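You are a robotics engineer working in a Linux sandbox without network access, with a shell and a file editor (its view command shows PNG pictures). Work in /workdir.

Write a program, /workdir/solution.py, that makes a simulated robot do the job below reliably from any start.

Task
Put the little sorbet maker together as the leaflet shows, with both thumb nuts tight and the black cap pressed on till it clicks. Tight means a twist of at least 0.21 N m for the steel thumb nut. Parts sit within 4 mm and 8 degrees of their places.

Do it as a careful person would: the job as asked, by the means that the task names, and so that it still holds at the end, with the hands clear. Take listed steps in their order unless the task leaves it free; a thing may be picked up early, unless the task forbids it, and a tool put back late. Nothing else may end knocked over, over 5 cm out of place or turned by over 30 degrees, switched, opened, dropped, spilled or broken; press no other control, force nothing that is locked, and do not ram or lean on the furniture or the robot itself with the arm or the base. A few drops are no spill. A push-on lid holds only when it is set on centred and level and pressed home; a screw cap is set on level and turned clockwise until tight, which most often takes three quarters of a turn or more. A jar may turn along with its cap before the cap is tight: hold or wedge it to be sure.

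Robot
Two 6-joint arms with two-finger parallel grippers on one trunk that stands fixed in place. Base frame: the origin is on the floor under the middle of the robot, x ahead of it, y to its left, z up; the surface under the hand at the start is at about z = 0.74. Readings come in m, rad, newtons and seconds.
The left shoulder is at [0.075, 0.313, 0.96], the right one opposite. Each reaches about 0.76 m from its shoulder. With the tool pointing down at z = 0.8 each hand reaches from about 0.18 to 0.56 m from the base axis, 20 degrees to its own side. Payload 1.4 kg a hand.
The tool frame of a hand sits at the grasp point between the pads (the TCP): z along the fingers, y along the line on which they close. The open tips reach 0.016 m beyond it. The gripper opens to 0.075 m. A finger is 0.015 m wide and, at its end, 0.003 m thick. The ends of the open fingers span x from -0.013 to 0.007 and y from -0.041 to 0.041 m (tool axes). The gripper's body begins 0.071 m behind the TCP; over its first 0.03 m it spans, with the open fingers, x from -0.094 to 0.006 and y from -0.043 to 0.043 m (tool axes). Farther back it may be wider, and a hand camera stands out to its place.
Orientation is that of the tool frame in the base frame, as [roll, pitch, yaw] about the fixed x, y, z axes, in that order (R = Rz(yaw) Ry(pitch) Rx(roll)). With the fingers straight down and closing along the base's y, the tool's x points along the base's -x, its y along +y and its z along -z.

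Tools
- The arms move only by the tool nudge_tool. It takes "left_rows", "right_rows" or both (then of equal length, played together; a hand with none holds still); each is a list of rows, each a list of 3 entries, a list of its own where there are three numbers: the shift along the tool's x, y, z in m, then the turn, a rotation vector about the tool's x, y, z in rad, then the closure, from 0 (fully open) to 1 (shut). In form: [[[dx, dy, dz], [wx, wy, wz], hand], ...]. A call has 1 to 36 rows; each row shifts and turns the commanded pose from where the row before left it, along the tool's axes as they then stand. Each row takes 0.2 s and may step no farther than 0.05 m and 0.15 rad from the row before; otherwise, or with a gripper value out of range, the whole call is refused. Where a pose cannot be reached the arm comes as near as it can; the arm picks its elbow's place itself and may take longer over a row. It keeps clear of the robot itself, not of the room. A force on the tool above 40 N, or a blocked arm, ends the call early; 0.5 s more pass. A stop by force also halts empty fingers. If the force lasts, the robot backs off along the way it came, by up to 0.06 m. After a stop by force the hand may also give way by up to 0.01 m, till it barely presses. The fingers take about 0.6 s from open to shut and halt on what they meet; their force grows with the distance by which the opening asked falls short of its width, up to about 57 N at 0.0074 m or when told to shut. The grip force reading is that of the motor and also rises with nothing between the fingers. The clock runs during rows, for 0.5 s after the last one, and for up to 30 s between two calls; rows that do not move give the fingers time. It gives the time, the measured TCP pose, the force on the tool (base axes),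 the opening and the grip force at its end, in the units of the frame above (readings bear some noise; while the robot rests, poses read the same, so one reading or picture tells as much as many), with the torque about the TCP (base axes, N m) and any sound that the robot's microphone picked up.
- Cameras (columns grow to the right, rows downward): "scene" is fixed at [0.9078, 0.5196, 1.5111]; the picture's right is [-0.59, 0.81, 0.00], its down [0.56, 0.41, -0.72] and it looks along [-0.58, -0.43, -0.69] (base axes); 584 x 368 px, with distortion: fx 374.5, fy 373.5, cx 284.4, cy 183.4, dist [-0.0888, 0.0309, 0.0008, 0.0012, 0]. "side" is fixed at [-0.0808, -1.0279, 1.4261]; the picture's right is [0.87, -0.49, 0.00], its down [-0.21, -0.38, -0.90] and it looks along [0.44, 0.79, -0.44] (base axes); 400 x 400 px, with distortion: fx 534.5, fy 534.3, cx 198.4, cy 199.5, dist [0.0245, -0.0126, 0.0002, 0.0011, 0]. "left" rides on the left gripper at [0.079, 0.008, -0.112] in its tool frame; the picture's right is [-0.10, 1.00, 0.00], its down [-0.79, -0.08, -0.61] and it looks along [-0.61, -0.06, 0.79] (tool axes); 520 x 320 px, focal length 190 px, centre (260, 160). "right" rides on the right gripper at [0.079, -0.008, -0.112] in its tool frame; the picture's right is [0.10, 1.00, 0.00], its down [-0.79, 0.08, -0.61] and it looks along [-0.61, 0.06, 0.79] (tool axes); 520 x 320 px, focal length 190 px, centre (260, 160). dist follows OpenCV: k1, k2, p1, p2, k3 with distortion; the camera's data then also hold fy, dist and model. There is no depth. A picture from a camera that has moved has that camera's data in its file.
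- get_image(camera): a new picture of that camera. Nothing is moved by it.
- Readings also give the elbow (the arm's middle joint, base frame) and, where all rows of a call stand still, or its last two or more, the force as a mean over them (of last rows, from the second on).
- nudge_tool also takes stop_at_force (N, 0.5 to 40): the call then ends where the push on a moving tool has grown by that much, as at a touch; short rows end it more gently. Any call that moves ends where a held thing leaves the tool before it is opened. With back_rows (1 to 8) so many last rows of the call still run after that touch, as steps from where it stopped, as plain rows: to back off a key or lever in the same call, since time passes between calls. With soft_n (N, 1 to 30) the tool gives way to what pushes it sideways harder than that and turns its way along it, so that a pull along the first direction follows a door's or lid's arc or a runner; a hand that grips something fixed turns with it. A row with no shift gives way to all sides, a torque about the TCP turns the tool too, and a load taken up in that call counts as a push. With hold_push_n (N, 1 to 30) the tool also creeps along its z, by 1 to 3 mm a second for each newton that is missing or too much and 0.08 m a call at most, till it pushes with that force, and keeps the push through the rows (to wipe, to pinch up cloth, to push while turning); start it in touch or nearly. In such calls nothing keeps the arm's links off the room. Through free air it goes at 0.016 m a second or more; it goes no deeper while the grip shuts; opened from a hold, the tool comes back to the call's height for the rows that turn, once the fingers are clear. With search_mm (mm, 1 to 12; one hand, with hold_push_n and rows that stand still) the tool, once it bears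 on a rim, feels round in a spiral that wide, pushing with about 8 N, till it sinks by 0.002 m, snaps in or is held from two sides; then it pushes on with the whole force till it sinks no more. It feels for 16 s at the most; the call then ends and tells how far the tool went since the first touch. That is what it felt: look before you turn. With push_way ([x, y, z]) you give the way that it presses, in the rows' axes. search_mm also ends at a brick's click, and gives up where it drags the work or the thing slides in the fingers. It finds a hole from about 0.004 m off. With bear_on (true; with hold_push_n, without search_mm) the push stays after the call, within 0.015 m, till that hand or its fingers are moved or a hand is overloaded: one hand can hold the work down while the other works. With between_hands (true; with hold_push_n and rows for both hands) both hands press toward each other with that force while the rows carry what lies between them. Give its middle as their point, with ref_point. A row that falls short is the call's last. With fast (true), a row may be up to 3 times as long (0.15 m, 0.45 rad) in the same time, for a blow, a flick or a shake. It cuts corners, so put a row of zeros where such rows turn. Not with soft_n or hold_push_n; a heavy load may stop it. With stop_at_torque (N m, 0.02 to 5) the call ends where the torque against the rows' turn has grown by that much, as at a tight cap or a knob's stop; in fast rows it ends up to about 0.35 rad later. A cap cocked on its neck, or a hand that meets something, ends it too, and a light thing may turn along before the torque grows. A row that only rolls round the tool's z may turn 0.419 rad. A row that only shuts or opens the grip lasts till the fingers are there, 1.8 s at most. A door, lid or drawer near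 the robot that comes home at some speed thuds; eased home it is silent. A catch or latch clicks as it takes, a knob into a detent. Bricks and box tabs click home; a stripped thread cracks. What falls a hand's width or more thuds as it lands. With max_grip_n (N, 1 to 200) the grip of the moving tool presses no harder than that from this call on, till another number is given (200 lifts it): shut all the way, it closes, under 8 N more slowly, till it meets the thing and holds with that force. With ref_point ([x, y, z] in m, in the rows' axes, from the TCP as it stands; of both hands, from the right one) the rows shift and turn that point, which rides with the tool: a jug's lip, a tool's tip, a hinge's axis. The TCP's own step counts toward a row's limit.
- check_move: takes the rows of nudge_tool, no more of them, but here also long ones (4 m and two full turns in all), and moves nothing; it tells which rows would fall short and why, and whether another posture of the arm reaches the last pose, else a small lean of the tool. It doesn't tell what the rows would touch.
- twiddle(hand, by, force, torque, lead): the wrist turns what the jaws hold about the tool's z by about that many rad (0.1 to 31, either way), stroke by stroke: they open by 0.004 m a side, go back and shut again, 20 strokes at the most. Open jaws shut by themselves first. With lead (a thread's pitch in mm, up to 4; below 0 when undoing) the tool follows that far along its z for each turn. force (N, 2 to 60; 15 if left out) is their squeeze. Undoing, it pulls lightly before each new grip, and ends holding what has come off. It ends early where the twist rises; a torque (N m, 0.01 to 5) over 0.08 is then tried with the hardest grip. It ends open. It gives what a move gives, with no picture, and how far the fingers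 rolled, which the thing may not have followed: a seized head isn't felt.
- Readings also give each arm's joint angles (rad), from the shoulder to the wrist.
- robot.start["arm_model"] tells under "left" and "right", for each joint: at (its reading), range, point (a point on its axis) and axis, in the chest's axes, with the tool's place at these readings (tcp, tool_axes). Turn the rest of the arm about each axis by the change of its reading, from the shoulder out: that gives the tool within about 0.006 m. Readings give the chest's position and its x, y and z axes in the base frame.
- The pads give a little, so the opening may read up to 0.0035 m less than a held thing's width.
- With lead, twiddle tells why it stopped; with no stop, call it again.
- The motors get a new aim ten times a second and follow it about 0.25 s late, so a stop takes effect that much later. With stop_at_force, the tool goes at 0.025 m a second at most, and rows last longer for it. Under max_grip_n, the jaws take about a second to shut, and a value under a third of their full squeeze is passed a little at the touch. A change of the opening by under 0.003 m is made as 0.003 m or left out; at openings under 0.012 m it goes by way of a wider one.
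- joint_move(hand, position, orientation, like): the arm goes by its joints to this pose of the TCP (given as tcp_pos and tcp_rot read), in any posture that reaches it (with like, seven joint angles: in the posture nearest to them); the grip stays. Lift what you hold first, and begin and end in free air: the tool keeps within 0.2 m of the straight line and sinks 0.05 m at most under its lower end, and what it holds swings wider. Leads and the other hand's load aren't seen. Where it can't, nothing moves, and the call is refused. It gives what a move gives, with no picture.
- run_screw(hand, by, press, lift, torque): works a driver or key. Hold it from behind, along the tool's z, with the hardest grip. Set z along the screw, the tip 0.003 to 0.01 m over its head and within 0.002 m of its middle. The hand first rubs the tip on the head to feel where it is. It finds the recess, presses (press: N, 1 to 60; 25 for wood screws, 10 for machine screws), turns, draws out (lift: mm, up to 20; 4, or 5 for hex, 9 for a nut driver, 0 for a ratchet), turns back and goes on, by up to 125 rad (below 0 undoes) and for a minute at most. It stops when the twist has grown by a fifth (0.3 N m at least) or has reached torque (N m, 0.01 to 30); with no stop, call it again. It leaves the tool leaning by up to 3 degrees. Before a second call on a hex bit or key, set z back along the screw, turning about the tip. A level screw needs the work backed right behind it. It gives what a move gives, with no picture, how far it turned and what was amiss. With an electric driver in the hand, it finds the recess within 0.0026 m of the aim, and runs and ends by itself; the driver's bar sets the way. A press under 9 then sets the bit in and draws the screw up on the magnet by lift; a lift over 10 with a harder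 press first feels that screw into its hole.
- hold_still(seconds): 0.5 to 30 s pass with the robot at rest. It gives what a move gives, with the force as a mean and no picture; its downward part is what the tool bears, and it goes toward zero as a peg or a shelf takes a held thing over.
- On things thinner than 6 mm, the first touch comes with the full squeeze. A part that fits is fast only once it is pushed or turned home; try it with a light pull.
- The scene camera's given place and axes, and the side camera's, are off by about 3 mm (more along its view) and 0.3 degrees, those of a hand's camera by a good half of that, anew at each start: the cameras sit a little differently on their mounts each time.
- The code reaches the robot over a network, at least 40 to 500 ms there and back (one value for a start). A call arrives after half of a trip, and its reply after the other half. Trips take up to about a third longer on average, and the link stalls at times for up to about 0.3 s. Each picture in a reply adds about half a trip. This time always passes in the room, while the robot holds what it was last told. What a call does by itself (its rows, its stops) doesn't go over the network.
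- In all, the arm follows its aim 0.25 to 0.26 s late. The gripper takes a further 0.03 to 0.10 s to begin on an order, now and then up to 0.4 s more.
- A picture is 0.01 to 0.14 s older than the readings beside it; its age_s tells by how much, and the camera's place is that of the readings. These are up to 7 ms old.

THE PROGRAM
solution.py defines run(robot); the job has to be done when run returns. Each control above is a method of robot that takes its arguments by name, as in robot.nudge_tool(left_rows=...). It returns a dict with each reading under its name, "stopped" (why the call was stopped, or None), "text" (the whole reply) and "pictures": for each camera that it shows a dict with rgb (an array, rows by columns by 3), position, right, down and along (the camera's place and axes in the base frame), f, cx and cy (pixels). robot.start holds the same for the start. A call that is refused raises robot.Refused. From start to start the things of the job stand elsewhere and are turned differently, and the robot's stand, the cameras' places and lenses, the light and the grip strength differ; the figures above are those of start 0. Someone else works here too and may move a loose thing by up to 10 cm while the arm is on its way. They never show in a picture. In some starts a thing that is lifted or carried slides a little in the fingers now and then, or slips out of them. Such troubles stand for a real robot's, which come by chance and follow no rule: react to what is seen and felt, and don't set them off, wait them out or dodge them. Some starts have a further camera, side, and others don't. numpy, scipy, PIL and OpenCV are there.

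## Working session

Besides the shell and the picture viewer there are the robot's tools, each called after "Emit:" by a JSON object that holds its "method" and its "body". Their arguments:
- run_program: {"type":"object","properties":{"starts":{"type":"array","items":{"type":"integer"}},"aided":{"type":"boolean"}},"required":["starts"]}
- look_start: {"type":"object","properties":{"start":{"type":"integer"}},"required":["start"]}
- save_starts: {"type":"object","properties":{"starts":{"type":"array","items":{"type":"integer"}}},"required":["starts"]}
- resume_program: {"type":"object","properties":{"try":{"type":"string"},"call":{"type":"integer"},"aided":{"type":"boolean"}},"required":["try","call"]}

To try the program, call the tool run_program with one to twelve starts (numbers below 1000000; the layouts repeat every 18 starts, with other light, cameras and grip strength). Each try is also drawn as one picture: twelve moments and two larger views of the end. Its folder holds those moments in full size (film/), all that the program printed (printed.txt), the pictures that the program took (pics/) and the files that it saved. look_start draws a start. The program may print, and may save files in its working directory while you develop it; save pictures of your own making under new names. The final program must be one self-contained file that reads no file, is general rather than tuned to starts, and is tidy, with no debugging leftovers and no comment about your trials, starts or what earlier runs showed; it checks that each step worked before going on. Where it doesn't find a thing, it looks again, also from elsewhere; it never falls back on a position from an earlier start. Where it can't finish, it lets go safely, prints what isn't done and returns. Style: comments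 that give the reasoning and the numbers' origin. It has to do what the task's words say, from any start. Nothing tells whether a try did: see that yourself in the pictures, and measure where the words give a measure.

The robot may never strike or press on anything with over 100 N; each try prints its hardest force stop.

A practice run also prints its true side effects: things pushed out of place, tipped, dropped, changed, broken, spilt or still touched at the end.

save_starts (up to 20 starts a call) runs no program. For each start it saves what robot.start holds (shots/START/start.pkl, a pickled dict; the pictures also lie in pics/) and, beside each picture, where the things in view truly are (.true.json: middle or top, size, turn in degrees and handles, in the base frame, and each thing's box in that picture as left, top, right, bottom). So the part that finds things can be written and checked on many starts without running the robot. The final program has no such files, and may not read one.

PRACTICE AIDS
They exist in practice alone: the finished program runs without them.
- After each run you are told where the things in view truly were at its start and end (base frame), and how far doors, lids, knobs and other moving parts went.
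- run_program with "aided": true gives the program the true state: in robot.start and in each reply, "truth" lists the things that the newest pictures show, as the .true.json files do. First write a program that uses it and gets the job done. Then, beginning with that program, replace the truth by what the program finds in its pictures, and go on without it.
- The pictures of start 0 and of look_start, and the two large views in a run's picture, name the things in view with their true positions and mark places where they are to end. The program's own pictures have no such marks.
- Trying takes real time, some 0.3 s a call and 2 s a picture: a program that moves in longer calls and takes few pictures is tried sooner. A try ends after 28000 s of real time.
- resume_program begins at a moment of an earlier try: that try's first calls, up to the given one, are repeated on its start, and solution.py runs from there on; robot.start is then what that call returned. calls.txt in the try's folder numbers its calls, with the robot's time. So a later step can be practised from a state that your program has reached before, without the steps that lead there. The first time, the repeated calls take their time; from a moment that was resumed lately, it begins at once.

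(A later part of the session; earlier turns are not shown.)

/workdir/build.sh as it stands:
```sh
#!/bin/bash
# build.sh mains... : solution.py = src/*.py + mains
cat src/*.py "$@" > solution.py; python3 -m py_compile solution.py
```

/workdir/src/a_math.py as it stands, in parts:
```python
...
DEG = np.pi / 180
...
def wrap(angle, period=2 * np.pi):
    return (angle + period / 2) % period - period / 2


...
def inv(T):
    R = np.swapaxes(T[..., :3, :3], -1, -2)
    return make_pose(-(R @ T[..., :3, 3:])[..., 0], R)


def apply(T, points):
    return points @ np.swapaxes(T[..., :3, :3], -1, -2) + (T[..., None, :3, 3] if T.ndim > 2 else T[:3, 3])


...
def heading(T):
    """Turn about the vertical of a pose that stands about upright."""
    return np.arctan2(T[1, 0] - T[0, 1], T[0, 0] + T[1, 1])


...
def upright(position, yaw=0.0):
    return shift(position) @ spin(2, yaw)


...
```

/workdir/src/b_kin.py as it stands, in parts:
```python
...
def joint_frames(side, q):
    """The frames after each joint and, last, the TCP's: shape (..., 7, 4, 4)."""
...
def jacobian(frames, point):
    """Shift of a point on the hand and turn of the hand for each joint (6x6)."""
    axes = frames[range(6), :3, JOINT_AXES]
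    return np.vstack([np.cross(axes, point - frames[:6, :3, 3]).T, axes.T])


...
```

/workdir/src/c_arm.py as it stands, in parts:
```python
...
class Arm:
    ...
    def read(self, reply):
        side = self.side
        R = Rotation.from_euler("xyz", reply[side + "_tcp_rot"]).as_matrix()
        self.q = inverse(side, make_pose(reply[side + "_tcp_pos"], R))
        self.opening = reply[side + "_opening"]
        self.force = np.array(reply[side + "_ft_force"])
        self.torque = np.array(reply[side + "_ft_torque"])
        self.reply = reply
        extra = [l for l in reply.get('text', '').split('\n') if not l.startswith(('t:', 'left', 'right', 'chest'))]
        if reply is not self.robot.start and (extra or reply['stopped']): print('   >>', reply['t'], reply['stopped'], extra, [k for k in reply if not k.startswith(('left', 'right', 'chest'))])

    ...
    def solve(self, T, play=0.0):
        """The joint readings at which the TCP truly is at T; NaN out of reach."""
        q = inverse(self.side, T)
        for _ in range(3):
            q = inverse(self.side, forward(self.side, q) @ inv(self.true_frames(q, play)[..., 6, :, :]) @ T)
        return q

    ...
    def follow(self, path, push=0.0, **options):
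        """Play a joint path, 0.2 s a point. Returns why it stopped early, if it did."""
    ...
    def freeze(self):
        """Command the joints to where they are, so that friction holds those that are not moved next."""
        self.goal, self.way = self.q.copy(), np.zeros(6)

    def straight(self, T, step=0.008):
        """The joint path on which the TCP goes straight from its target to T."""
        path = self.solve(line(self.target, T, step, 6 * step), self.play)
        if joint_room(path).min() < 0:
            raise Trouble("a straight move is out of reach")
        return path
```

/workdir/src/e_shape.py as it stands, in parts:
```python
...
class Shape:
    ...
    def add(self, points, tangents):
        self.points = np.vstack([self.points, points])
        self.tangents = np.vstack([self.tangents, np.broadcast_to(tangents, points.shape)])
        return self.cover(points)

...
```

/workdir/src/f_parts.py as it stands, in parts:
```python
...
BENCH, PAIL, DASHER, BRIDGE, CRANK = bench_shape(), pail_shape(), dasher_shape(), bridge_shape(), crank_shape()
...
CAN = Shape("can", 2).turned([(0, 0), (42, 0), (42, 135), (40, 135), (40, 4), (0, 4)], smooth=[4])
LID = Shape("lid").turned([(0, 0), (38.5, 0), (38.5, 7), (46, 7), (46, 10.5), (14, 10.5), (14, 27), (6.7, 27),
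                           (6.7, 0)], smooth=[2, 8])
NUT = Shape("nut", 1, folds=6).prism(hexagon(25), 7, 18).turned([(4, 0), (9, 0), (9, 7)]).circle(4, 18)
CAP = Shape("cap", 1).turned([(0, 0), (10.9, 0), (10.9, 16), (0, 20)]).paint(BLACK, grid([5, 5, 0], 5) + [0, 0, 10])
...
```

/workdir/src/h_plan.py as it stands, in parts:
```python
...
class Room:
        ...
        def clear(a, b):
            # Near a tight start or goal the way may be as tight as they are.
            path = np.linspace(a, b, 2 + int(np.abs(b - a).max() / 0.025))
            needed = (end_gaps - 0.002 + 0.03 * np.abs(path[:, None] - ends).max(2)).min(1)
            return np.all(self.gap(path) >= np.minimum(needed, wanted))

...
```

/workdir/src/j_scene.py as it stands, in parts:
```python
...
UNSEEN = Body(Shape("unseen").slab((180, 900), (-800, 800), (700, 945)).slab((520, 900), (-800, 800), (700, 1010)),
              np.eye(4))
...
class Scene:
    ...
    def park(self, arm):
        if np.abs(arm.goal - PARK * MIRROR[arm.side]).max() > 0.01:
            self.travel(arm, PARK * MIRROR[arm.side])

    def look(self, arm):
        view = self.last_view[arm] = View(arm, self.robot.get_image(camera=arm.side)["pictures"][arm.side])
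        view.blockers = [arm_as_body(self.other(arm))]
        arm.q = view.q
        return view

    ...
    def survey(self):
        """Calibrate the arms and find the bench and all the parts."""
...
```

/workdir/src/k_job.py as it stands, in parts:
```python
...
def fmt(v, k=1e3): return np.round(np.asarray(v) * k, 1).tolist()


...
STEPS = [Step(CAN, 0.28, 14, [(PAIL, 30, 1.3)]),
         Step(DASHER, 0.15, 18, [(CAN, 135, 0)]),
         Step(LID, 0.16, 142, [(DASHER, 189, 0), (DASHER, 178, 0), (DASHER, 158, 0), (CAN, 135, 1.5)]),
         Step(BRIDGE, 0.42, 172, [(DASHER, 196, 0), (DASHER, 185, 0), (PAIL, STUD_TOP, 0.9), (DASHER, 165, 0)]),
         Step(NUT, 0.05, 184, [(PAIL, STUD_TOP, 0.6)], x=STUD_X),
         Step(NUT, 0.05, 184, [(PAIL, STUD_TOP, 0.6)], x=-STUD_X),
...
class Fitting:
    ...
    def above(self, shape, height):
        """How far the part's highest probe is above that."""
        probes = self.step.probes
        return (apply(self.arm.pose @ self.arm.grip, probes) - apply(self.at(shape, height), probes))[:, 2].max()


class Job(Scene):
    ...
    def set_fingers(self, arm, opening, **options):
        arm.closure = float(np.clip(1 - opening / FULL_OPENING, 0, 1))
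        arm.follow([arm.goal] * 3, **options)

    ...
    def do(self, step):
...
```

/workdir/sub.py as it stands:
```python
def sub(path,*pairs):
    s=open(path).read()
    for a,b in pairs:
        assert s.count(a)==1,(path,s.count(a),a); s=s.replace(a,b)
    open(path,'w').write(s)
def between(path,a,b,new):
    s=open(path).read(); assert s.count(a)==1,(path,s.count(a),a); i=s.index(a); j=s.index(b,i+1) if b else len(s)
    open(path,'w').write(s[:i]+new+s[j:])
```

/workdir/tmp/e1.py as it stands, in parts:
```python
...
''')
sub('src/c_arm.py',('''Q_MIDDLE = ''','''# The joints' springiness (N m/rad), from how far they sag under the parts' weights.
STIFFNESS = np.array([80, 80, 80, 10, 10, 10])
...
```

```bash
cd /workdir; cat > rec.py <<'E'

import pickle as _pk, time as _tm, traceback as _tb, os as _os, builtins as _bi
_LOG=[]
def print(*a,**k):
    if not _LOG: _LOG.append(open('log.txt','w',buffering=1))
    _bi.print(*a,**k,file=_LOG[0])
_PARTS={'little sorbet pail':'pail','little cream can':'can','little dasher':'dasher','can lid':'lid','iron bridge':'bridge','little crank':'crank','steel thumb nut':'nut','shaft cap':'cap'}
class Recorder:
    def __init__(s, robot): s._r=robot; s.start=robot.start; s.Refused=robot.Refused; s.log=[]; s.n=0; s.known=set()
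    def __getattr__(s, name):
        def call(**kw):
            t0=_tm.time()
            try: r=getattr(s._r,name)(**kw)
            except s.Refused as e: s.log.append((name,kw,('REFUSED',str(e)))); print('REFUSED',name,e); raise
            s.n+=1; s.log.append((name,kw,r)); r["real"]=(t0,_tm.time())
            if name=='get_image':
                for t in r.get('truth',[]):
                    key=(t['name'],tuple(t['centre']),t['yaw'],t['tilt'])
                    if t['name'] in _PARTS and key not in s.known:
                        s.known.add(key); print('      T',s.n,_PARTS[t['name']],t['centre'],t['yaw'],t['tilt'],t['foot_top_z'])
            return r
        return call
    def save(s): _pk.dump((s.start,s.log),open('log.pkl','wb'))
_SH={s.name:s for s in (BENCH,PAIL,CAN,DASHER,LID,BRIDGE,NUT,CRANK,CAP,UNSEEN.shape)}
_CL={c.__name__:c for c in (Arm,Body,View,Move,Shape,Job,Fitting,Step)}
class _P(_pk.Pickler):
    def persistent_id(s,o):
        if isinstance(o,Recorder): return ('robot',)
        if isinstance(o,Shape) and _SH.get(o.name) is o: return ('shape',o.name)
        if isinstance(o,type) and _CL.get(o.__name__) is o: return ('class',o.__name__)
def _load(path,robot=None):
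    class U(_pk.Unpickler):
        def persistent_load(s,p): return robot if p[0]=='robot' else _SH[p[1]] if p[0]=='shape' else _CL[p[1]]
    return U(open(path,'rb')).load()
def checkpoint(job,tag):
    shots,job.shots=job.shots,[]
    job.calls=job.robot.n; _P(open(f'state_{tag}.pkl','wb')).dump(job); job.shots=shots
    print('== checkpoint',tag,'call',job.robot.n,'t',max(a.reply['t'] for a in job.arms),'real %.0f'%(_tm.time()-_T0))
def restore(robot,path):
    job=_load(path,robot); robot.n=job.calls; job.shots=[]
    return job
def save_shots(job):
    for views,_,_ in job.shots:
        for v in views: v.field=v.tints=v.colour=None; v.clear=v.clear.astype(np.uint8)
    _P(open('shots.pkl','wb')).dump(job.shots)
_T0=_tm.time()
E
cat > t8.py <<'E'

def _screw(self, fitting, move):
    arm, nut = fitting.arm, fitting.arm.held
    variant = self.variant
    limit, grip = [(0.045, 200), (0.07, 25), (0.12, 200), (0.045, 15)][variant % 4]
    checkpoint(self, 'nuton%d' % len(self.assembled))
    arm.follow(arm.straight(fitting.hand(PAIL, fitting.seat[2, 3]), 0.003), stop_at_force=5)
    if arm.astray: print('  astray')
    pose = arm.pose @ arm.grip
    print('  screw start', fmt(fitting.above(PAIL, fitting.seat[2, 3])), 'stroke', move.stroke / DEG, 'limit', limit, 'grip', grip, 'axis', fmt(arm.pose[:3, 2], 1))
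    self.look(arm)
    centre, yaw = pose[:3, 3].copy(), heading(pose)
    hand = inv(upright(centre, yaw)) @ arm.pose
    point = inv(hand)[:3, 3]
    self.set_fingers(arm, 0, max_grip_n=grip)
    total = 0
    for stroke in range(40):
        centre[2] = (arm.pose @ inv(hand))[2, 3]
        angles = np.arange(1, round(move.stroke / DEG / 5) + 1) * 5 * DEG
        tight = False
        for part in np.split(angles, len(angles) // 4):
            path = arm.solve(upright(centre, yaw - part) @ hand, arm.play)
            push = [-3 * jacobian(f, apply(f[6], point))[2] for f in joint_frames(arm.side, path)]
            stopped = arm.follow(path, push)
            now = arm.pose @ inv(hand)
            lag = wrap(heading(now) - yaw + part[-1])
            print('   turn', stroke, round(part[-1] / DEG), 'lag', fmt(lag), fmt(arm.q - arm.goal), 'off', fmt(now[:3, 3] - centre), 'z', fmt(fitting.above(PAIL, fitting.seat[2, 3])), 'tq', fmt(arm.torque), 'open', arm.opening, arm.reply[arm.side + '_grasp_force'])
            if lag > limit or stopped:
                tight = True
                break
        self.look(arm)
        if tight or (stroke > 4 and abs(lag) > 0.3):
            break
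        arm.freeze()
        self.set_fingers(arm, 0.041)
        arm.follow(arm.solve(upright(centre, yaw - angles[-2::-1][::2]) @ hand, arm.play).tolist() + [arm.solve(upright(centre, yaw) @ hand, arm.play)] * 2)
        self.set_fingers(arm, 0, max_grip_n=grip)
    arm.freeze()
    arm.follow([arm.goal] * 2)
    self.look(arm)
Job.screw = _screw
_enter = Job.enter
def _enter2(self, fitting, shape, height, play, tries=12):
    if fitting.step.shape is NUT:
        print('  nut entered', _enter(self, fitting, shape, height, play, 4)); return True
    return _enter(self, fitting, shape, height, play, tries)
Job.enter = _enter2
def run(robot):
    robot=Recorder(robot); J=Job(robot); J.shots=[]
    print(_os.getcwd()); J.variant=int(abs(robot.start['left_tcp_pos'][0])*1e4)
    try:
        J.survey(); checkpoint(J,'survey')
        for k,step in enumerate(STEPS):
            try: J.do(step)
            except Trouble as t:
                print('FAILED',t.args[0])
                if step.shape is not NUT: break
            checkpoint(J,f'{k}{step.shape.name}'); J.variant+=1
        for a in J.arms: J.park(a)
    except Exception: print(_tb.format_exc())
    finally: robot.save(); save_shots(J)
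E
python3 - <<'E'
from sub import *
sub('src/c_arm.py',("""        extra = [l for l in reply.get('text', '').split('\\n') if not l.startswith(('t:', 'left', 'right', 'chest'))]""","""        extra = [l for l in reply.get('text', '').split('\\n') if l and not l.startswith(('t:', 'left', 'right', 'chest'))]"""))
E
sed -i 's/arm.follow(arm.solve(upright(centre, yaw - angles\[-2::-1\]\[::2\]) @ hand, arm.play).tolist() +/arm.follow(list(arm.solve(upright(centre, yaw - angles[-2::-1][::2]) @ hand, arm.play)) +/' t8.py
./build.sh rec.py t8.py
```

```text
(no output)
```

Emit:
{"method": "run_program", "body": {"starts": [1,2,5,7,9,10,12,16], "aided": true}}

```text
start 1: the simulator could not run this start; take another

start 2: the simulator could not run this start; take another

start 5: the simulator could not run this start; take another

start 7: the program ran to its end; ended at 381 s after 144 calls; force stops 0; side effects: none; picture: runs/018_start7/film.png
truly, at the start (base frame, m): little sorbet pail middle [0.461, 0.059, 0.838], turned -93.0 degrees; little cream can middle [0.501, -0.175, 0.807], turned -82.0 degrees; little dasher middle [0.348, -0.221, 0.838], turned 116.0 degrees; can lid middle [0.283, 0.036, 0.753], turned -25.0 degrees; iron bridge middle [0.515, 0.327, 0.766], turned -90.0 degrees; little crank middle [0.295, 0.231, 0.769], turned -92.0 degrees; steel thumb nut middle [0.466, 0.337, 0.757], turned 135.0 degrees; steel thumb nut middle [0.313, 0.408, 0.749], turned -43.0 degrees; shaft cap middle [0.299, 0.136, 0.75], turned 161.0 degrees; brass column middle [0.368, 0.545, 0.79], turned -90.0 degrees; roof knob middle [0.368, 0.59, 0.763], turned -90.0 degrees; sorbet maker leaflet middle [0.679, 0.267, 0.873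], turned -90.0 degrees; feeder flower middle [0.368, 0.63, 0.763], turned -90.0 degrees
truly, at the end (base frame, m): little sorbet pail middle [0.461, 0.059, 0.838], turned -93.0 degrees; little cream can middle [0.46, 0.06, 0.821], turned -31.0 degrees; little dasher middle [0.348, -0.221, 0.838], turned 116.0 degrees; can lid middle [0.283, 0.036, 0.753], turned -25.0 degrees; iron bridge middle [0.515, 0.327, 0.766], turned -90.0 degrees; little crank middle [0.295, 0.231, 0.769], turned -92.0 degrees; steel thumb nut middle [0.466, 0.337, 0.757], turned 135.0 degrees; steel thumb nut middle [0.313, 0.408, 0.749], turned -43.0 degrees; shaft cap middle [0.299, 0.136, 0.75], turned 161.0 degrees; brass column middle [0.368, 0.545, 0.79], turned -90.0 degrees; roof knob middle [0.368, 0.59, 0.763], turned -90.0 degrees; feeder flower middle [0.368, 0.63, 0.763], turned -90.0 degrees; feeder flower middle [0.368, 0.675, 0.763], turned -90.0 degrees; feeder flower middle [0.368, 0.72, 0.763], turned -90.0 degrees; feeder flower middle [0.368, 0.765, 0.763], turned -90.0 degrees; feeder roof middle [0.488, 0.583, 0.757], turned -90.0 degrees

start 9: the simulator could not run this start; take another

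start 10: the program ran to its end; ended at 2194 s after 937 calls; force stops 0; side effects: none; picture: runs/018_start10/film.png
truly, at the start (base frame, m): little sorbet pail middle [0.406, -0.141, 0.838], turned -98.0 degrees; little cream can middle [0.249, -0.221, 0.807], turned -175.0 degrees; little dasher middle [0.36, -0.49, 0.838], turned 68.0 degrees; can lid middle [0.403, -0.357, 0.753], turned 67.0 degrees; iron bridge middle [0.465, 0.127, 0.766], turned -90.0 degrees; little crank middle [0.4, 0.061, 0.781], turned 93.0 degrees; steel thumb nut middle [0.412, 0.144, 0.757], turned 93.0 degrees; steel thumb nut middle [0.238, -0.051, 0.749], turned -117.0 degrees; shaft cap middle [0.281, 0.276, 0.75], turned 28.0 degrees; feeder flower middle [0.318, 0.43, 0.763], turned -90.0 degrees; feeder flower middle [0.318, 0.475, 0.763], turned -90.0 degrees; brass column middle [0.318, 0.345, 0.79], turned -90.0 degrees; feeder flower middle [0.318, 0.52, 0.763], turned -90.0 degrees; roof knob middle [0.318, 0.39, 0.763], turned -90.0 degrees; feeder flower middle [0.318, 0.565, 0.763], turned -90.0 degrees; feeder roof middle [0.438, 0.383, 0.757], turned -90.0 degrees
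truly, at the end (base frame, m): little sorbet pail middle [0.407, -0.143, 0.838], turned -97.0 degrees; little cream can middle [0.407, -0.145, 0.821], turned -107.0 degrees; little dasher middle [0.407, -0.143, 0.856], turned 84.0 degrees; can lid middle [0.406, -0.144, 0.895], turned -28.0 degrees; iron bridge middle [0.407, -0.144, 0.917], turned -96.0 degrees; little crank middle [0.373, -0.139, 0.954], turned 174.0 degrees; steel thumb nut middle [0.412, 0.144, 0.757], turned 93.0 degrees; steel thumb nut middle [0.396, -0.241, 0.932], turned -78.0 degrees; shaft cap middle [0.431, -0.151, 0.903], turned 61.0 degrees; feeder flower middle [0.318, 0.52, 0.763], turned -90.0 degrees; feeder flower middle [0.318, 0.565, 0.763], turned -90.0 degrees; feeder flower middle [0.318, 0.475, 0.763], turned -90.0 degrees; feeder flower middle [0.318, 0.43, 0.763], turned -90.0 degrees; roof knob middle [0.318, 0.39, 0.763], turned -90.0 degrees; brass column middle [0.318, 0.345, 0.79], turned -90.0 degrees; feeder cover middle [0.445, 0.55, 0.75], turned -90.0 degrees

start 12: the program ran to its end; ended at 415 s after 144 calls; force stops 0; side effects: none; picture: runs/018_start12/film.png
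truly, at the start (base frame, m): little sorbet pail middle [0.479, 0.015, 0.838], turned -10.0 degrees; little cream can middle [0.542, -0.178, 0.807], turned -107.0 degrees; little dasher middle [0.538, -0.321, 0.838], turned 91.0 degrees; can lid middle [0.405, -0.173, 0.753], turned -108.0 degrees; iron bridge middle [0.565, 0.277, 0.766], turned -90.0 degrees; little crank middle [0.505, 0.251, 0.781], turned -118.0 degrees; steel thumb nut middle [0.5, 0.395, 0.757], turned -15.0 degrees; steel thumb nut middle [0.432, 0.241, 0.757], turned 55.0 degrees; shaft cap middle [0.354, 0.288, 0.75], turned 70.0 degrees; brass column middle [0.418, 0.495, 0.79], turned -90.0 degrees; roof knob middle [0.418, 0.54, 0.763], turned -90.0 degrees; feeder flower middle [0.418, 0.58, 0.763], turned -90.0 degrees; sorbet maker leaflet middle [0.729, 0.217, 0.873], turned -90.0 degrees
truly, at the end (base frame, m): little sorbet pail middle [0.479, 0.015, 0.838], turned -10.0 degrees; little cream can middle [0.478, 0.016, 0.821], turned -84.0 degrees; little dasher middle [0.538, -0.321, 0.838], turned 91.0 degrees; can lid middle [0.405, -0.173, 0.753], turned -108.0 degrees; iron bridge middle [0.565, 0.277, 0.766], turned -90.0 degrees; little crank middle [0.505, 0.251, 0.781], turned -118.0 degrees; steel thumb nut middle [0.5, 0.395, 0.757], turned -15.0 degrees; steel thumb nut middle [0.432, 0.241, 0.757], turned 55.0 degrees; shaft cap middle [0.354, 0.288, 0.75], turned 70.0 degrees; brass column middle [0.418, 0.495, 0.79], turned -90.0 degrees; feeder flower middle [0.418, 0.58, 0.763], turned -90.0 degrees; roof knob middle [0.418, 0.54, 0.763], turned -90.0 degrees; feeder flower middle [0.418, 0.625, 0.763], turned -90.0 degrees; feeder flower middle [0.418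, 0.67, 0.763], turned -90.0 degrees; feeder flower middle [0.418, 0.715, 0.763], turned -90.0 degrees; feeder roof middle [0.538, 0.533, 0.757], turned -90.0 degrees

start 16: the program ran to its end; ended at 335 s after 141 calls; force stops 0; side effects: none; picture: runs/018_start16/film.png
truly, at the start (base frame, m): little sorbet pail middle [0.418, -0.176, 0.838], turned -83.0 degrees; little cream can middle [0.407, -0.384, 0.807], turned 172.0 degrees; little dasher middle [0.273, -0.444, 0.838], turned 137.0 degrees; can lid middle [0.254, -0.159, 0.753], turned -170.0 degrees; iron bridge middle [0.474, 0.122, 0.766], turned -92.0 degrees; little crank middle [0.271, -0.026, 0.769], turned -48.0 degrees; steel thumb nut middle [0.354, 0.055, 0.757], turned -145.0 degrees; steel thumb nut middle [0.259, 0.134, 0.749], turned 142.0 degrees; shaft cap middle [0.294, 0.215, 0.754], turned -35.0 degrees; brass column middle [0.318, 0.345, 0.79], turned -90.0 degrees; sorbet maker leaflet middle [0.629, 0.067, 0.873], turned -90.0 degrees; jalousie leaflet middle [0.631, -0.357, 0.873], turned 90.0 degrees; roof knob middle [0.318, 0.39, 0.763], turned -90.0 degrees
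truly, at the end (base frame, m): little sorbet pail middle [0.418, -0.176, 0.838], turned -83.0 degrees; little cream can middle [0.419, -0.175, 0.821], turned -168.0 degrees; little dasher middle [0.273, -0.444, 0.838], turned 137.0 degrees; can lid middle [0.254, -0.159, 0.753], turned -170.0 degrees; iron bridge middle [0.474, 0.122, 0.766], turned -92.0 degrees; little crank middle [0.271, -0.026, 0.769], turned -48.0 degrees; steel thumb nut middle [0.354, 0.055, 0.757], turned -145.0 degrees; steel thumb nut middle [0.259, 0.134, 0.749], turned 142.0 degrees; shaft cap middle [0.294, 0.215, 0.754], turned -35.0 degrees; feeder flower middle [0.318, 0.52, 0.763], turned -90.0 degrees; feeder flower middle [0.318, 0.565, 0.763], turned -90.0 degrees; feeder flower middle [0.318, 0.475, 0.763], turned -90.0 degrees; feeder flower middle [0.318, 0.43, 0.763], turned -90.0 degrees; roof knob middle [0.318, 0.39, 0.763], turned -90.0 degrees; brass column middle [0.318, 0.345, 0.79], turned -90.0 degrees; feeder cover middle [0.445, 0.55, 0.75], turned -90.0 degrees
```

```bash
cd /workdir; ls runs/018*; for s in 7 12 16; do echo == $s; tail -n 25 runs/018_start$s/log.txt | cut -c1-200; done
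```

```text
runs/018_start1:
log.txt
pics
printed.txt
solution.py

runs/018_start10:
calls.txt
film
film.png
log.pkl
log.txt
pics
printed.txt
shots.pkl
solution.py
state_0can.pkl
state_1dasher.pkl
state_2lid.pkl
state_3bridge.pkl
state_4nut.pkl
state_5nut.pkl
state_6crank.pkl
state_nuton5.pkl
state_survey.pkl

runs/018_start12:
calls.txt
film
film.png
log.pkl
log.txt
pics
printed.txt
shots.pkl
solution.py
state_0can.pkl
state_survey.pkl

runs/018_start16:
calls.txt
film
film.png
log.pkl
log.txt
pics
printed.txt
shots.pkl
solution.py
state_0can.pkl
state_survey.pkl

runs/018_start2:
log.txt
pics
printed.txt
solution.py

runs/018_start5:
log.txt
pics
printed.txt
solution.py

runs/018_start7:
calls.txt
film
film.png
log.pkl
log.txt
pics
printed.txt
shots.pkl
solution.py
state_0can.pkl
state_survey.pkl

runs/018_start9:
log.txt
pics
printed.txt
solution.py
== 7
  peck pail 30.0 [0.0, 0.0, 0.0] [[-0.9, -1.6, -3.7]] [2.5, 3.2, 0.6] None
  seat [0.9, 0.0, -1.1, 0.8, -5.6, 1.2] [-1.0, -2.0, 0.4]
      T 81 can [0.46, 0.06, 0.821] -31.0 0 [0.754, 0.889]
  measured can [0.1, -1.4, -0.4, -5.7, -9.7, 0.0] 0.64 380 [-0.0, -2.3, 13.4, -14.9, -7.1, -521.5]
  measured pail [-1.0, -1.7, -0.4, -7.2, 0.9, -0.9] 0.56 847 [0.0, 0.0, 0.0, 0.0, 0.0, 0.0]
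    change [-0.3, 0.4, -0.5] side [4.2, 3.9, -1.7, -2.8, 3.1, 1.4] pail [468.8, 62.2, 738.0] 12.5
  released at [2.3, -0.1, -0.6, 2.2, -16.1, 2.2]
== checkpoint 0can call 82 t 168.9 real 918
dasher right 0.2 t 184.2
  sighted dasher [-8.0, -8.0, 0.0, 0.0, 0.0, 0.0] 0.0 0
Trouble: the dasher is not where it was t 189.7
  locate dasher 0.12 [0.0, -0.8, -0.1, -4.2, 2.1, -6.0] 0.6257166277263496
dasher right 0.2 t 229.3
  sighted dasher [-8.0, -8.0, 0.0, 0.0, 0.0, 0.0] 0.0 0
Trouble: the dasher is not where it was t 234.3
  locate dasher 0.12 [-0.2, 0.2, -0.1, 2.8, 0.2, 1.6] 0.6627676930909112
dasher right 0.2 t 277.7
  sighted dasher [-8.0, -8.0, 0.0, 0.0, 0.0, 0.0] 0.0 0
Trouble: the dasher is not where it was t 282.8
  locate dasher 0.12 [0.5, 0.3, 5.4, 2.8, -3.5, 1.2] 0.652823878301907
dasher right 0.2 t 336.1
  sighted dasher [-8.0, -8.0, 0.0, 0.0, 0.0, 0.0] 0.0 0
Trouble: the dasher is not where it was t 341.1
  locate dasher 0.12 [-0.6, 0.8, 1.3, -0.8, 1.8, -0.8] 0.6463497822424283
FAILED the dasher is not in its place
== 12
  peck pail 30.0 [0.0, 0.0, 0.0] [[-0.8, 0.5, -3.1]] [-4.6, -2.2, -1.3] None
  seat [-0.6, 0.2, 1.1, -1.3, 1.8, -2.2] [0.8, 0.0, 3.9]
      T 82 can [0.478, 0.016, 0.821] -84.0 0 [0.754, 0.889]
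  measured can [0.2, -1.3, -0.2, 0.8, -3.4, -0.0] 0.9 430 [0.6, -0.1, 15.2, -4.0, -2.1, -2622.1]
  measured pail [-0.4, -1.8, -0.4, -2.2, 1.2, 1.9] 0.67 1023 [0.0, 0.0, 0.0, 0.0, 0.0, 0.0]
    change [0.5, 0.4, 0.1] side [0.3, 0.0, 0.5, 2.4, -3.1, -0.7] pail [479.6, 15.6, 738.9] 4.8
  released at [-0.6, 0.1, 1.2, 1.8, -2.8, -4.1]
== checkpoint 0can call 83 t 198.8 real 943
dasher right 0.1 t 210.9
  sighted dasher [-8.0, -8.0, 0.0, 0.0, 0.0, 0.0] 0.0 0
Trouble: the dasher is not where it was t 215.6
  locate dasher 0.12 [0.6, 0.1, -1.0, -1.3, -2.4, 2.1] 0.6118485085753387
dasher right 0.1 t 259.8
  sighted dasher [-8.0, -8.0, 0.0, 0.0, 0.0, 0.0] 0.0 0
Trouble: the dasher is not where it was t 264.3
  locate dasher 0.12 [-0.1, 0.3, 0.5, 3.8, -7.9, 0.4] 0.6354988252339815
dasher right 0.1 t 311.3
  sighted dasher [-8.0, -8.0, 0.0, 0.0, 0.0, 0.0] 0.0 0
Trouble: the dasher is not where it was t 315.6
  locate dasher 0.12 [0.5, 0.1, -0.5, 3.0, -6.3, 0.2] 0.6469857341836831
dasher right 0.1 t 365.4
  sighted dasher [-8.0, -8.0, 0.0, 0.0, 0.0, 0.0] 0.0 0
Trouble: the dasher is not where it was t 369.8
  locate dasher 0.12 [0.6, 0.1, 0.1, 0.5, -5.1, -0.7] 0.6567327202592093
FAILED the dasher is not in its place
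== 16
  peck pail 30.0 [0.0, 0.0, 0.0] [[0.3, 1.5, -3.0]] [-0.7, 0.5, -0.5] None
  seat [1.2, 0.7, 0.8, -3.8, 0.9, -2.0] [-1.5, 0.2, 2.6]
      T 81 can [0.419, -0.175, 0.821] -168.0 0 [0.754, 0.889]
  measured can [-0.6, 0.1, -0.0, 3.0, -4.5, 0.0] 0.9 376 [1.0, -0.8, 15.1, -3.5, -0.8, -1312.0]
  measured pail [-0.7, -0.6, -0.2, 0.2, -0.4, 1.1] 0.74 1165 [0.0, 0.0, 0.0, 0.0, 0.0, 0.0]
    change [0.6, 0.2, -0.2] side [3.1, -0.0, 0.0, -3.1, -1.7, -2.6] pail [421.4, -172.6, 738.9] 1.7
  released at [0.7, 1.1, 1.1, -1.1, -3.1, -3.0]
== checkpoint 0can call 82 t 163.0 real 926
dasher right 0.2 t 176.6
  sighted dasher [-8.0, -8.0, 0.0, 0.0, 0.0, 0.0] 0.0 0
Trouble: the dasher is not where it was t 181.1
  locate dasher 0.12 [0.4, 0.2, -1.2, -1.7, -0.3, -0.7] 0.6869669049209531
dasher right 0.2 t 215.1
  sighted dasher [-7.9, -8.4, 0.1, 0.2, 0.1, -0.0] 0.01 3
Trouble: the dasher is not where it was t 218.9
  locate dasher 0.12 [-0.5, -0.3, 1.3, -5.5, -1.2, -4.6] 0.6961132821620666
dasher right 0.2 t 244.3
  sighted dasher [-8.0, -8.0, 0.0, 0.0, 0.0, 0.0] 0.0 0
Trouble: the dasher is not where it was t 248.4
  locate dasher 0.12 [0.6, -0.1, -1.3, 0.4, -2.1, 4.1] 0.6421686249668281
dasher right 0.2 t 290.2
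  sighted dasher [-8.1, -7.9, -0.0, -0.1, -0.0, -0.0] 0.05 3
Trouble: the dasher is not where it was t 294.0
  locate dasher 0.12 [-0.2, 0.1, -0.1, 0.8, -0.8, -1.5] 0.6867902440536716
FAILED the dasher is not in its place
```

```bash
cd /workdir; for s in 1 2 5 9; do echo == $s; tail -n 3 runs/018_start$s/log.txt | cut -c1-200; tail -n 5 runs/018_start$s/printed.txt; ls runs/018_start$s/pics | wc -l; ls -l --time-style=full-iso runs/018_start$s/pics | tail -1; done; grep -h '==' runs/018_start10/log.txt; free -m; nproc; head -1 runs/018_start10/log.txt
```

```text
== 1
      T 4 nut [0.353, 0.234, 0.749] 141.0 0 [0.74, 0.758]
      T 4 nut [0.473, 0.279, 0.757] -106.0 0 [0.748, 0.766]
      T 4 cap [0.476, 0.205, 0.758] -140.0 0 [0.748, 0.768]
56
-rw-r--r-- 1 agent agent 246453 1970-01-01 00:00:00.000000000 +0000 067_right.png
== 2
      T 5 nut [0.456, 0.276, 0.757] 142.0 0 [0.748, 0.766]
      T 5 nut [0.51, 0.265, 0.757] -159.0 0 [0.748, 0.766]
      T 5 cap [0.517, 0.366, 0.758] -71.0 0 [0.748, 0.768]
56
-rw-r--r-- 1 agent agent 290181 1970-01-01 00:00:00.000000000 +0000 067_right.png
== 5
      T 4 nut [0.362, 0.172, 0.757] 132.0 0 [0.748, 0.766]
      T 4 nut [0.262, 0.049, 0.749] -44.0 0 [0.74, 0.758]
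      T 4 cap [0.355, 0.29, 0.758] -61.0 0 [0.748, 0.768]
56
-rw-r--r-- 1 agent agent 258609 1970-01-01 00:00:00.000000000 +0000 065_right.png
== 9
      T 4 nut [0.387, 0.384, 0.749] 82.0 0 [0.74, 0.758]
      T 4 nut [0.272, 0.243, 0.749] -100.0 0 [0.74, 0.758]
      T 4 cap [0.499, 0.027, 0.75] -119.0 0 [0.74, 0.76]
56
-rw-r--r-- 1 agent agent 230848 1970-01-01 00:00:00.000000000 +0000 065_right.png
== checkpoint survey call 52 t 102.2 real 813
== checkpoint 0can call 78 t 153.8 real 902
== checkpoint 1dasher call 100 t 213.1 real 988
== checkpoint 2lid call 131 t 282.4 real 1107
== checkpoint 3bridge call 167 t 372.8 real 1271
== checkpoint 4nut call 277 t 711.0 real 1664
== checkpoint nuton5 call 374 t 1008.0 real 2008
== checkpoint 5nut call 556 t 1342.0 real 2752
== checkpoint 6crank call 641 t 1505.6 real 3128
               total        used        free      shared  buff/cache   available
Mem:            3984         358        3242          13         606        3625
Swap:              0           0           0
2
/workdir/runs/018_start10
```

```bash
cd /workdir; sed -n '/checkpoint 0can/,/checkpoint 3bridge/p' runs/018_start10/log.txt | grep -v -e 'change' -e '    trim' | cut -c1-170 | head -120
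```

```text
== checkpoint 0can call 78 t 153.8 real 902
dasher right 0.2 t 165.2
  sighted dasher [-0.5, 1.1, 0.0, -0.2, -0.2, -12.2] 0.6 34
  sighted dasher [-0.2, -0.3, -0.0, -0.7, 3.3, 12.2] 0.72 193
   arrive [0.4, 0.1, -0.6, -0.1, -2.7, -0.6] [0.4, -0.3, 4.0, -6.5, 0.7, 2.0] [-1.8, 1.9, -4.8, 2.3, 2.8, -0.0]
  at pick [0.7, -0.9, -0.3, 3.8, 4.2, -3.6]
  closed [0.5, -0.7, -1.5, 5.7, 5.8, -2.1] 0.0111 49.5
  lifted [1.4, -1.1, 1.1, 0.4, -0.7, -2.6] 0.0111 [0.1, 1.0, -3.7]
      T 89 dasher [0.361, -0.49, 0.876] 68.0 0 [0.777, 0.974]
  grip [-0.6, -0.4, 0.2, 2.6, 0.5, 6.1] 0.72 397
  observer options 60 [-0.42  0.51  0.09 -0.03 -0.98 -1.47] [-53.0, 184.3, 177.4] 1.6
      T 92 dasher [0.408, -0.139, 0.999] 85.0 0 [0.901, 1.097]
  grip [-0.8, 0.6, -3.5, 4.6, 1.6, 52.1] 0.72 374
  measured dasher [0.9, 0.1, -0.1, 0.7, -10.4, -1.3] 0.67 810 [3.3, -1.2, 161.4, -3.5, -1.9, 51.6]
  measured pail [1.1, 0.7, 0.4, 6.1, -1.9, 1.6] 0.71 802 [0.0, 0.0, 0.0, 0.0, 0.0, 0.0]
  measured can [0.8, 0.4, 0.6, 1.3, -0.0, -0.0] 0.77 153 [-1.9, 0.1, 15.1, -0.3, 3.7, -264.3]
   arrive [2.9, 0.3, 1.3, 1.6, 1.5, 0.7] [-4.9, 11.0, -16.1, 4.7, 5.0, -3.2] [-0.7, 3.3, -10.0, 9.0, 0.7, -1.1]
  through can 135.0 -3.9
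  seat [3.1, 0.3, 0.8, 5.0, -8.2, -8.3] [2.4, 1.4, 3.1]
      T 99 dasher [0.409, -0.141, 0.856] 82.0 0 [0.758, 0.954]
  measured dasher [-0.2, -0.5, -0.3, -7.7, 0.5, 1.4] 0.65 274 [0.3, -3.6, 18.2, -10.2, 7.5, -6.5]
  measured pail [-0.1, 1.4, -0.5, 6.3, 1.2, -0.4] 0.67 1071 [0.0, 0.0, 0.0, 0.0, 0.0, 0.0]
  measured can [0.0, 1.4, 0.1, 4.0, 0.5, -0.0] 0.76 304 [-1.7, 0.0, 15.7, -1.7, 5.7, -263.9]
  released at [3.6, -0.3, 0.2, -9.0, -8.9, -6.6]
== checkpoint 1dasher call 100 t 213.1 real 988
lid right 1.5 t 225.2
  sighted lid [0.7, 0.9, 0.2, -0.5, 0.4, 0.0] 0.86 148
  sighted lid [0.5, -0.6, -0.3, -1.4, 1.5, 0.0] 0.84 328
   arrive [-1.4, 0.6, 1.2, -3.9, -0.0, 1.5] [2.3, -8.3, 6.9, 0.3, -3.7, 0.7] [0.4, 0.1, -0.9, 1.9, 0.9, -0.1]
   arrive [-1.1, 1.1, -0.4, 1.8, 2.8, -3.3] [1.8, -1.2, 4.3, 0.3, 0.9, 5.1] [-0.8, 4.2, -4.4, 1.8, 2.7, -0.5]
   arrive [-0.5, 0.7, -0.9, -0.3, -0.2, -0.4] [1.8, -0.0, 4.6, -4.9, -0.2, 2.3] [-1.7, 4.8, -6.5, 1.6, 2.3, -3.0]
  at pick [0.2, 0.4, 1.5, -0.3, -0.4, -1.4]
  closed [0.5, 1.1, 1.9, 4.9, -1.7, -1.5] 0.0269 50.3
  lifted [2.8, -0.0, 1.2, 5.9, -3.3, -3.6] 0.0269 [0.5, 0.0, -2.8]
      T 113 lid [0.405, -0.357, 0.788] 68.0 0 [0.774, 0.801]
  grip [-0.2, -0.0, -0.4, -5.6, 5.4, -0.0] 0.72 156
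  observer options 60 [-0.4   0.8  -0.86  1.   -0.97  1.51] [187.4, 246.7, 158.8] 2.1
      T 117 lid [0.408, -0.143, 0.982] -30.0 1 [0.967, 0.996]
  grip [0.3, -0.1, 0.2, -5.1, 2.3, -0.0] 0.78 156
  measured lid [-0.3, -0.0, -0.2, -2.4, 4.5, 0.0] 0.76 234 [-1.6, -1.8, 229.9, 6.3, -2.3, 3135.8]
  measured pail [2.2, 0.4, 0.3, -4.7, -2.1, 1.3] 0.7 942 [0.0, 0.0, 0.0, 0.0, 0.0, 0.0]
  measured dasher [0.8, 0.3, 0.2, 3.1, 6.5, 2.5] 0.58 141 [-0.2, -2.3, 18.1, -0.5, 1.1, -5.3]
  measured can [2.0, 0.2, -0.5, -1.2, 2.5, 0.0] 0.8 192 [-2.1, 0.1, 15.0, 3.8, 3.6, -265.2]
   arrive [1.6, -0.0, 1.6, 1.7, 2.6, -0.5] [-3.4, 7.2, -16.5, 10.8, 2.7, -2.8] [-2.9, 1.5, -2.2, 3.4, 4.1, -5.4]
  through dasher 189.0 -5.3
  through dasher 178.0 -4.9
  through dasher 158.0 -2.9
   arrive [1.4, 0.7, 1.0, 5.3, -3.9, -0.8] [-1.4, -0.1, -3.9, -2.2, 2.7, -0.5] [-1.2, -2.1, 6.0, -2.0, 2.8, -4.0]
      T 124 dasher [0.408, -0.142, 0.856] 82.0 0 [0.758, 0.954]
      T 124 lid [0.407, -0.142, 0.907] -30.0 1 [0.892, 0.922]
  grip [0.3, -0.0, 0.5, 3.7, -7.1, -0.0] 0.72 139
  measured lid [-0.1, 0.1, -0.2, -4.3, 3.7, -0.0] 0.69 227 [-0.9, -1.4, 155.6, -14.4, 8.5, 3138.4]
  measured pail [0.6, -0.2, 0.0, -3.5, -0.6, 1.8] 0.68 1048 [0.0, 0.0, 0.0, 0.0, 0.0, 0.0]
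  measured dasher [0.3, -0.5, -0.0, 1.7, 2.3, -1.0] 0.64 73 [-0.6, -2.0, 18.1, 3.1, -3.6, -8.1]
  measured can [0.5, -0.1, 0.0, -2.9, -0.2, 0.0] 0.7 88 [-2.1, 0.2, 15.0, 4.3, 3.2, -267.0]
  peck can 135.0 [0.0, 0.0, 0.0] [[0.4, -1.0, -5.7]] [-4.8, -2.1, -1.6] None
  seat [1.7, -0.8, 2.5, -3.0, -6.0, -0.4] [4.0, 1.9, 4.2]
      T 130 lid [0.408, -0.142, 0.895] -30.0 0 [0.882, 0.909]
  measured lid [-0.5, -0.6, -0.5, -4.6, 15.2, -0.1] 0.74 275 [-1.1, -1.5, 143.8, -12.2, 11.6, -3141.0]
  measured pail [-0.3, -0.3, 0.3, -1.0, 0.7, -1.0] 0.7 1030 [0.0, 0.0, 0.0, 0.0, 0.0, 0.0]
  measured dasher [-0.3, -0.3, 0.1, -0.1, -0.9, -0.3] 0.72 67 [-0.6, -2.0, 18.0, 1.7, -4.7, -7.4]
  measured can [-0.1, -0.1, 0.1, -0.8, 0.2, 0.0] 0.75 27 [-1.8, 0.1, 14.8, 3.8, 2.7, -266.0]
  released at [1.3, -1.3, 1.8, -6.6, 8.5, 0.6]
== checkpoint 2lid call 131 t 282.4 real 1107
bridge right 1.4 t 297.5
  sighted bridge [-0.7, 1.4, -0.3, -1.9, 0.1, -0.1] 0.87 122
   arrive [-0.2, -0.9, -2.0, -3.9, 4.7, 0.8] [-1.1, 6.4, -6.2, 6.7, 1.0, -1.8] [0.5, -2.1, 4.9, 0.5, 3.3, -2.3]
   arrive [2.0, 0.4, 2.1, -0.2, 2.0, -0.1] [-2.3, 9.5, -27.7, 20.5, 1.9, -1.6] [1.0, -5.3, 8.0, -2.9, 2.8, -1.4]
   arrive [-0.7, -1.7, -3.7, -5.4, 0.9, -1.3] [-0.3, 0.6, 11.9, -8.0, -3.6, -0.7] [2.2, -10.1, 21.8, -13.1, 1.9, -0.6]
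  at pick [1.0, -0.0, 3.5, -1.1, -5.3, -0.7]
  closed [0.4, -0.2, 2.1, 1.0, -5.5, 0.2] 0.0299 50.5
  lifted [0.0, -1.5, -3.8, -1.3, 0.5, -0.4] 0.0299 [3.2, 2.1, -5.7]
      T 143 bridge [0.464, 0.126, 0.793] -90.0 1 [0.786, 0.8]
  grip [0.6, -0.1, -0.0, 0.4, -1.3, -2.6] 0.79 103
  observer options 60 [-0.57  0.32 -0.18  0.91 -0.9   0.19] [-99.5, 246.9, 122.0] 1.2
      T 146 bridge [0.402, -0.14, 0.973] -98.0 0 [0.966, 0.979]
  grip [-1.1, -3.1, -4.3, -10.7, 10.5, 2.5] 0.64 106
  measured bridge [0.2, 0.0, 1.0, 8.4, -16.4, -3.6] 0.76 241 [-1.1, 4.1, 227.2, 2.5, 6.6, -5.2]
  measured pail [3.1, 0.5, 1.3, 3.4, -3.5, 3.2] 0.73 553 [0.0, 0.0, 0.0, 0.0, 0.0, 0.0]
  measured dasher [0.7, 0.4, -0.1, -2.1, 3.8, 0.2] 0.72 40 [-1.0, 0.2, 16.6, 8.1, 1.8, -10.5]
   arrive [-0.8, 1.1, 1.8, 3.8, -8.3, -1.9] [3.1, -11.4, 9.0, -10.2, 0.2, 6.4] [0.3, -5.7, 5.7, -2.6, 3.5, -4.3]
  through dasher 196.0 -3.4
  through dasher 185.0 -3.7
   arrive [0.1, 0.8, 1.3, 0.9, 1.1, 1.1] [1.5, 1.4, -6.6, 5.6, 1.1, 0.9] [-1.3, 0.0, 1.2, 2.5, 3.4, -7.5]
      T 152 dasher [0.408, -0.141, 0.856] 82.0 0 [0.758, 0.954]
      T 152 bridge [0.406, -0.138, 0.948] -98.0 0 [0.942, 0.955]
  grip [0.9, 0.8, 1.2, -0.8, -11.0, -1.2] 0.77 105
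  measured bridge [0.1, 1.2, -0.2, -1.3, 12.3, 0.4] 0.84 252 [2.2, 0.1, 203.4, -1.3, -1.5, 2.1]
  measured pail [-0.8, 0.3, -0.9, -2.8, 3.6, -0.9] 0.75 531 [0.0, 0.0, 0.0, 0.0, 0.0, 0.0]
  measured dasher [0.3, -0.0, 0.3, 0.2, 1.3, -0.0] 0.52 16 [-1.2, -0.9, 17.7, 6.2, -1.5, -9.6]
  peck pail 197.0 [0.0, 0.0, 0.0] [[-1.4, 0.5, -4.7], [-1.2, 0.3, -11.1]] [-2.0, -0.6, -2.2] None
  through dasher 165.0 -6.2
  seat [0.1, -0.7, 0.6, 1.2, -4.3, -1.0] [3.9, -0.8, 0.2]
      T 166 dasher [0.407, -0.141, 0.856] 82.0 0 [0.758, 0.954]
      T 166 bridge [0.406, -0.141, 0.917] -98.0 0 [0.911, 0.923]
  measured bridge [-0.3, -0.2, -1.0, -4.0, 3.1, 1.9] 0.77 287 [-0.5, -0.0, 171.9, -4.2, 0.8, 0.1]
  measured pail [0.3, 0.7, -1.8, -1.4, 2.9, 0.8] 0.74 541 [0.0, 0.0, 0.0, 0.0, 0.0, 0.0]
  measured dasher [-0.1, 0.6, -0.8, -3.2, -0.4, 0.2] 0.63 101 [-1.3, -0.4, 18.8, 2.7, -0.1, -10.2]
  released at [-0.1, -0.5, -0.1, -1.4, -4.1, 0.1]
== checkpoint 3bridge call 167 t 372.8 real 1271
```

```bash
cd /workdir; sed -n '/checkpoint 3bridge/,/checkpoint 4nut/p' runs/018_start10/log.txt | grep -v -e 'change' -e '    trim' -e 'observer' | cut -c1-150 | head -110
```

```text
== checkpoint 3bridge call 167 t 372.8 real 1271
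nut left 4.9 t 379.9
  sighted nut [0.1, 0.6, 1.4, -1.2, -0.6, 5.7] 0.87 57
  sighted nut [0.5, 0.2, 0.0, -2.6, -0.0, -8.3] 0.88 125
   arrive [-0.4, 2.0, -0.0, -0.4, 2.1, -6.3] [4.7, -3.6, 5.8, 1.5, -8.3, 8.1] [2.2, 0.7, -0.3, -3.1, -4.7, 0.2]
   arrive [-1.0, 0.1, -0.1, -0.7, 3.1, 0.0] [-1.1, -0.6, 2.3, -1.6, -1.7, -2.9] [-0.1, 2.5, -3.2, -3.9, -0.6, -3.8]
  at pick [-0.5, 0.0, -0.3, 4.0, 2.2, 0.8]
  closed [0.1, 0.2, -0.4, 1.9, -1.5, 4.1] 0.0281 50.1
Trouble: the fingers closed to 28 mm on the nut t 407.8
      T 182 nut [0.238, -0.052, 0.749] -117.0 0 [0.74, 0.758]
  locate nut 0.12 [-0.2, -1.0, -0.8, -9.3, -21.8, -7.1] 0.7689701106351116
nut left 4.8 t 428.9
  sighted nut [-0.4, 0.9, 1.0, -0.4, -0.4, 12.7] 0.88 39
  sighted nut [0.5, 0.1, -0.2, -1.9, -0.3, 2.1] 0.87 115
   arrive [0.3, 1.1, 0.2, -0.9, -3.7, -1.6] [1.7, -3.2, 5.2, -3.3, 0.1, 4.5] [2.1, -1.6, -0.1, 0.6, -2.7, -2.0]
  at pick [-0.6, 1.3, -0.5, 7.4, 5.5, 4.5]
  closed [-0.2, 0.9, -1.0, 5.5, 4.0, 4.8] 0.0281 50.5
Trouble: the fingers closed to 28 mm on the nut t 463.5
  locate nut 0.12 [-1.1, 0.3, 0.2, -5.5, 55.4, -35.2] 0.38608976848935234
  locate nut 0.16 [-0.2, 0.3, -0.7, 3.5, -3.0, -11.5] 0.46307480218979
  locate nut 1.0 [0.1, -0.6, -1.3, -16.3, -5.7, -14.0] 0.4567097469738386
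TRAVEL None [ 0.00346307 -0.03475671  0.06937493 -0.03649485  0.005405    0.00515655] t: 664.9
left_tcp_pos: [0.2234, 0.5281, 1.0569]
left_tcp_rot: [3.141, 0.426, -2.191]
left_ft_force: [0.3, 0.0, -1.2]
left_ft_torque: [0.02, -0.06, -0.04]
left_opening: 0.0441
left_grasp_force: 0.1
left_joint angles: [-0.949, -0.154, 0.0, 1.672, 1.197, 1.573, 0.002]
left_elbow: [0.048, 0.283, 1.221]

  locate nut 1.0 [0.1, -0.6, -1.3, -16.3, -5.7, -14.0] 0.4567097469738386
FAILED the nut is nowhere to be seen
== checkpoint 4nut call 277 t 711.0 real 1664
```

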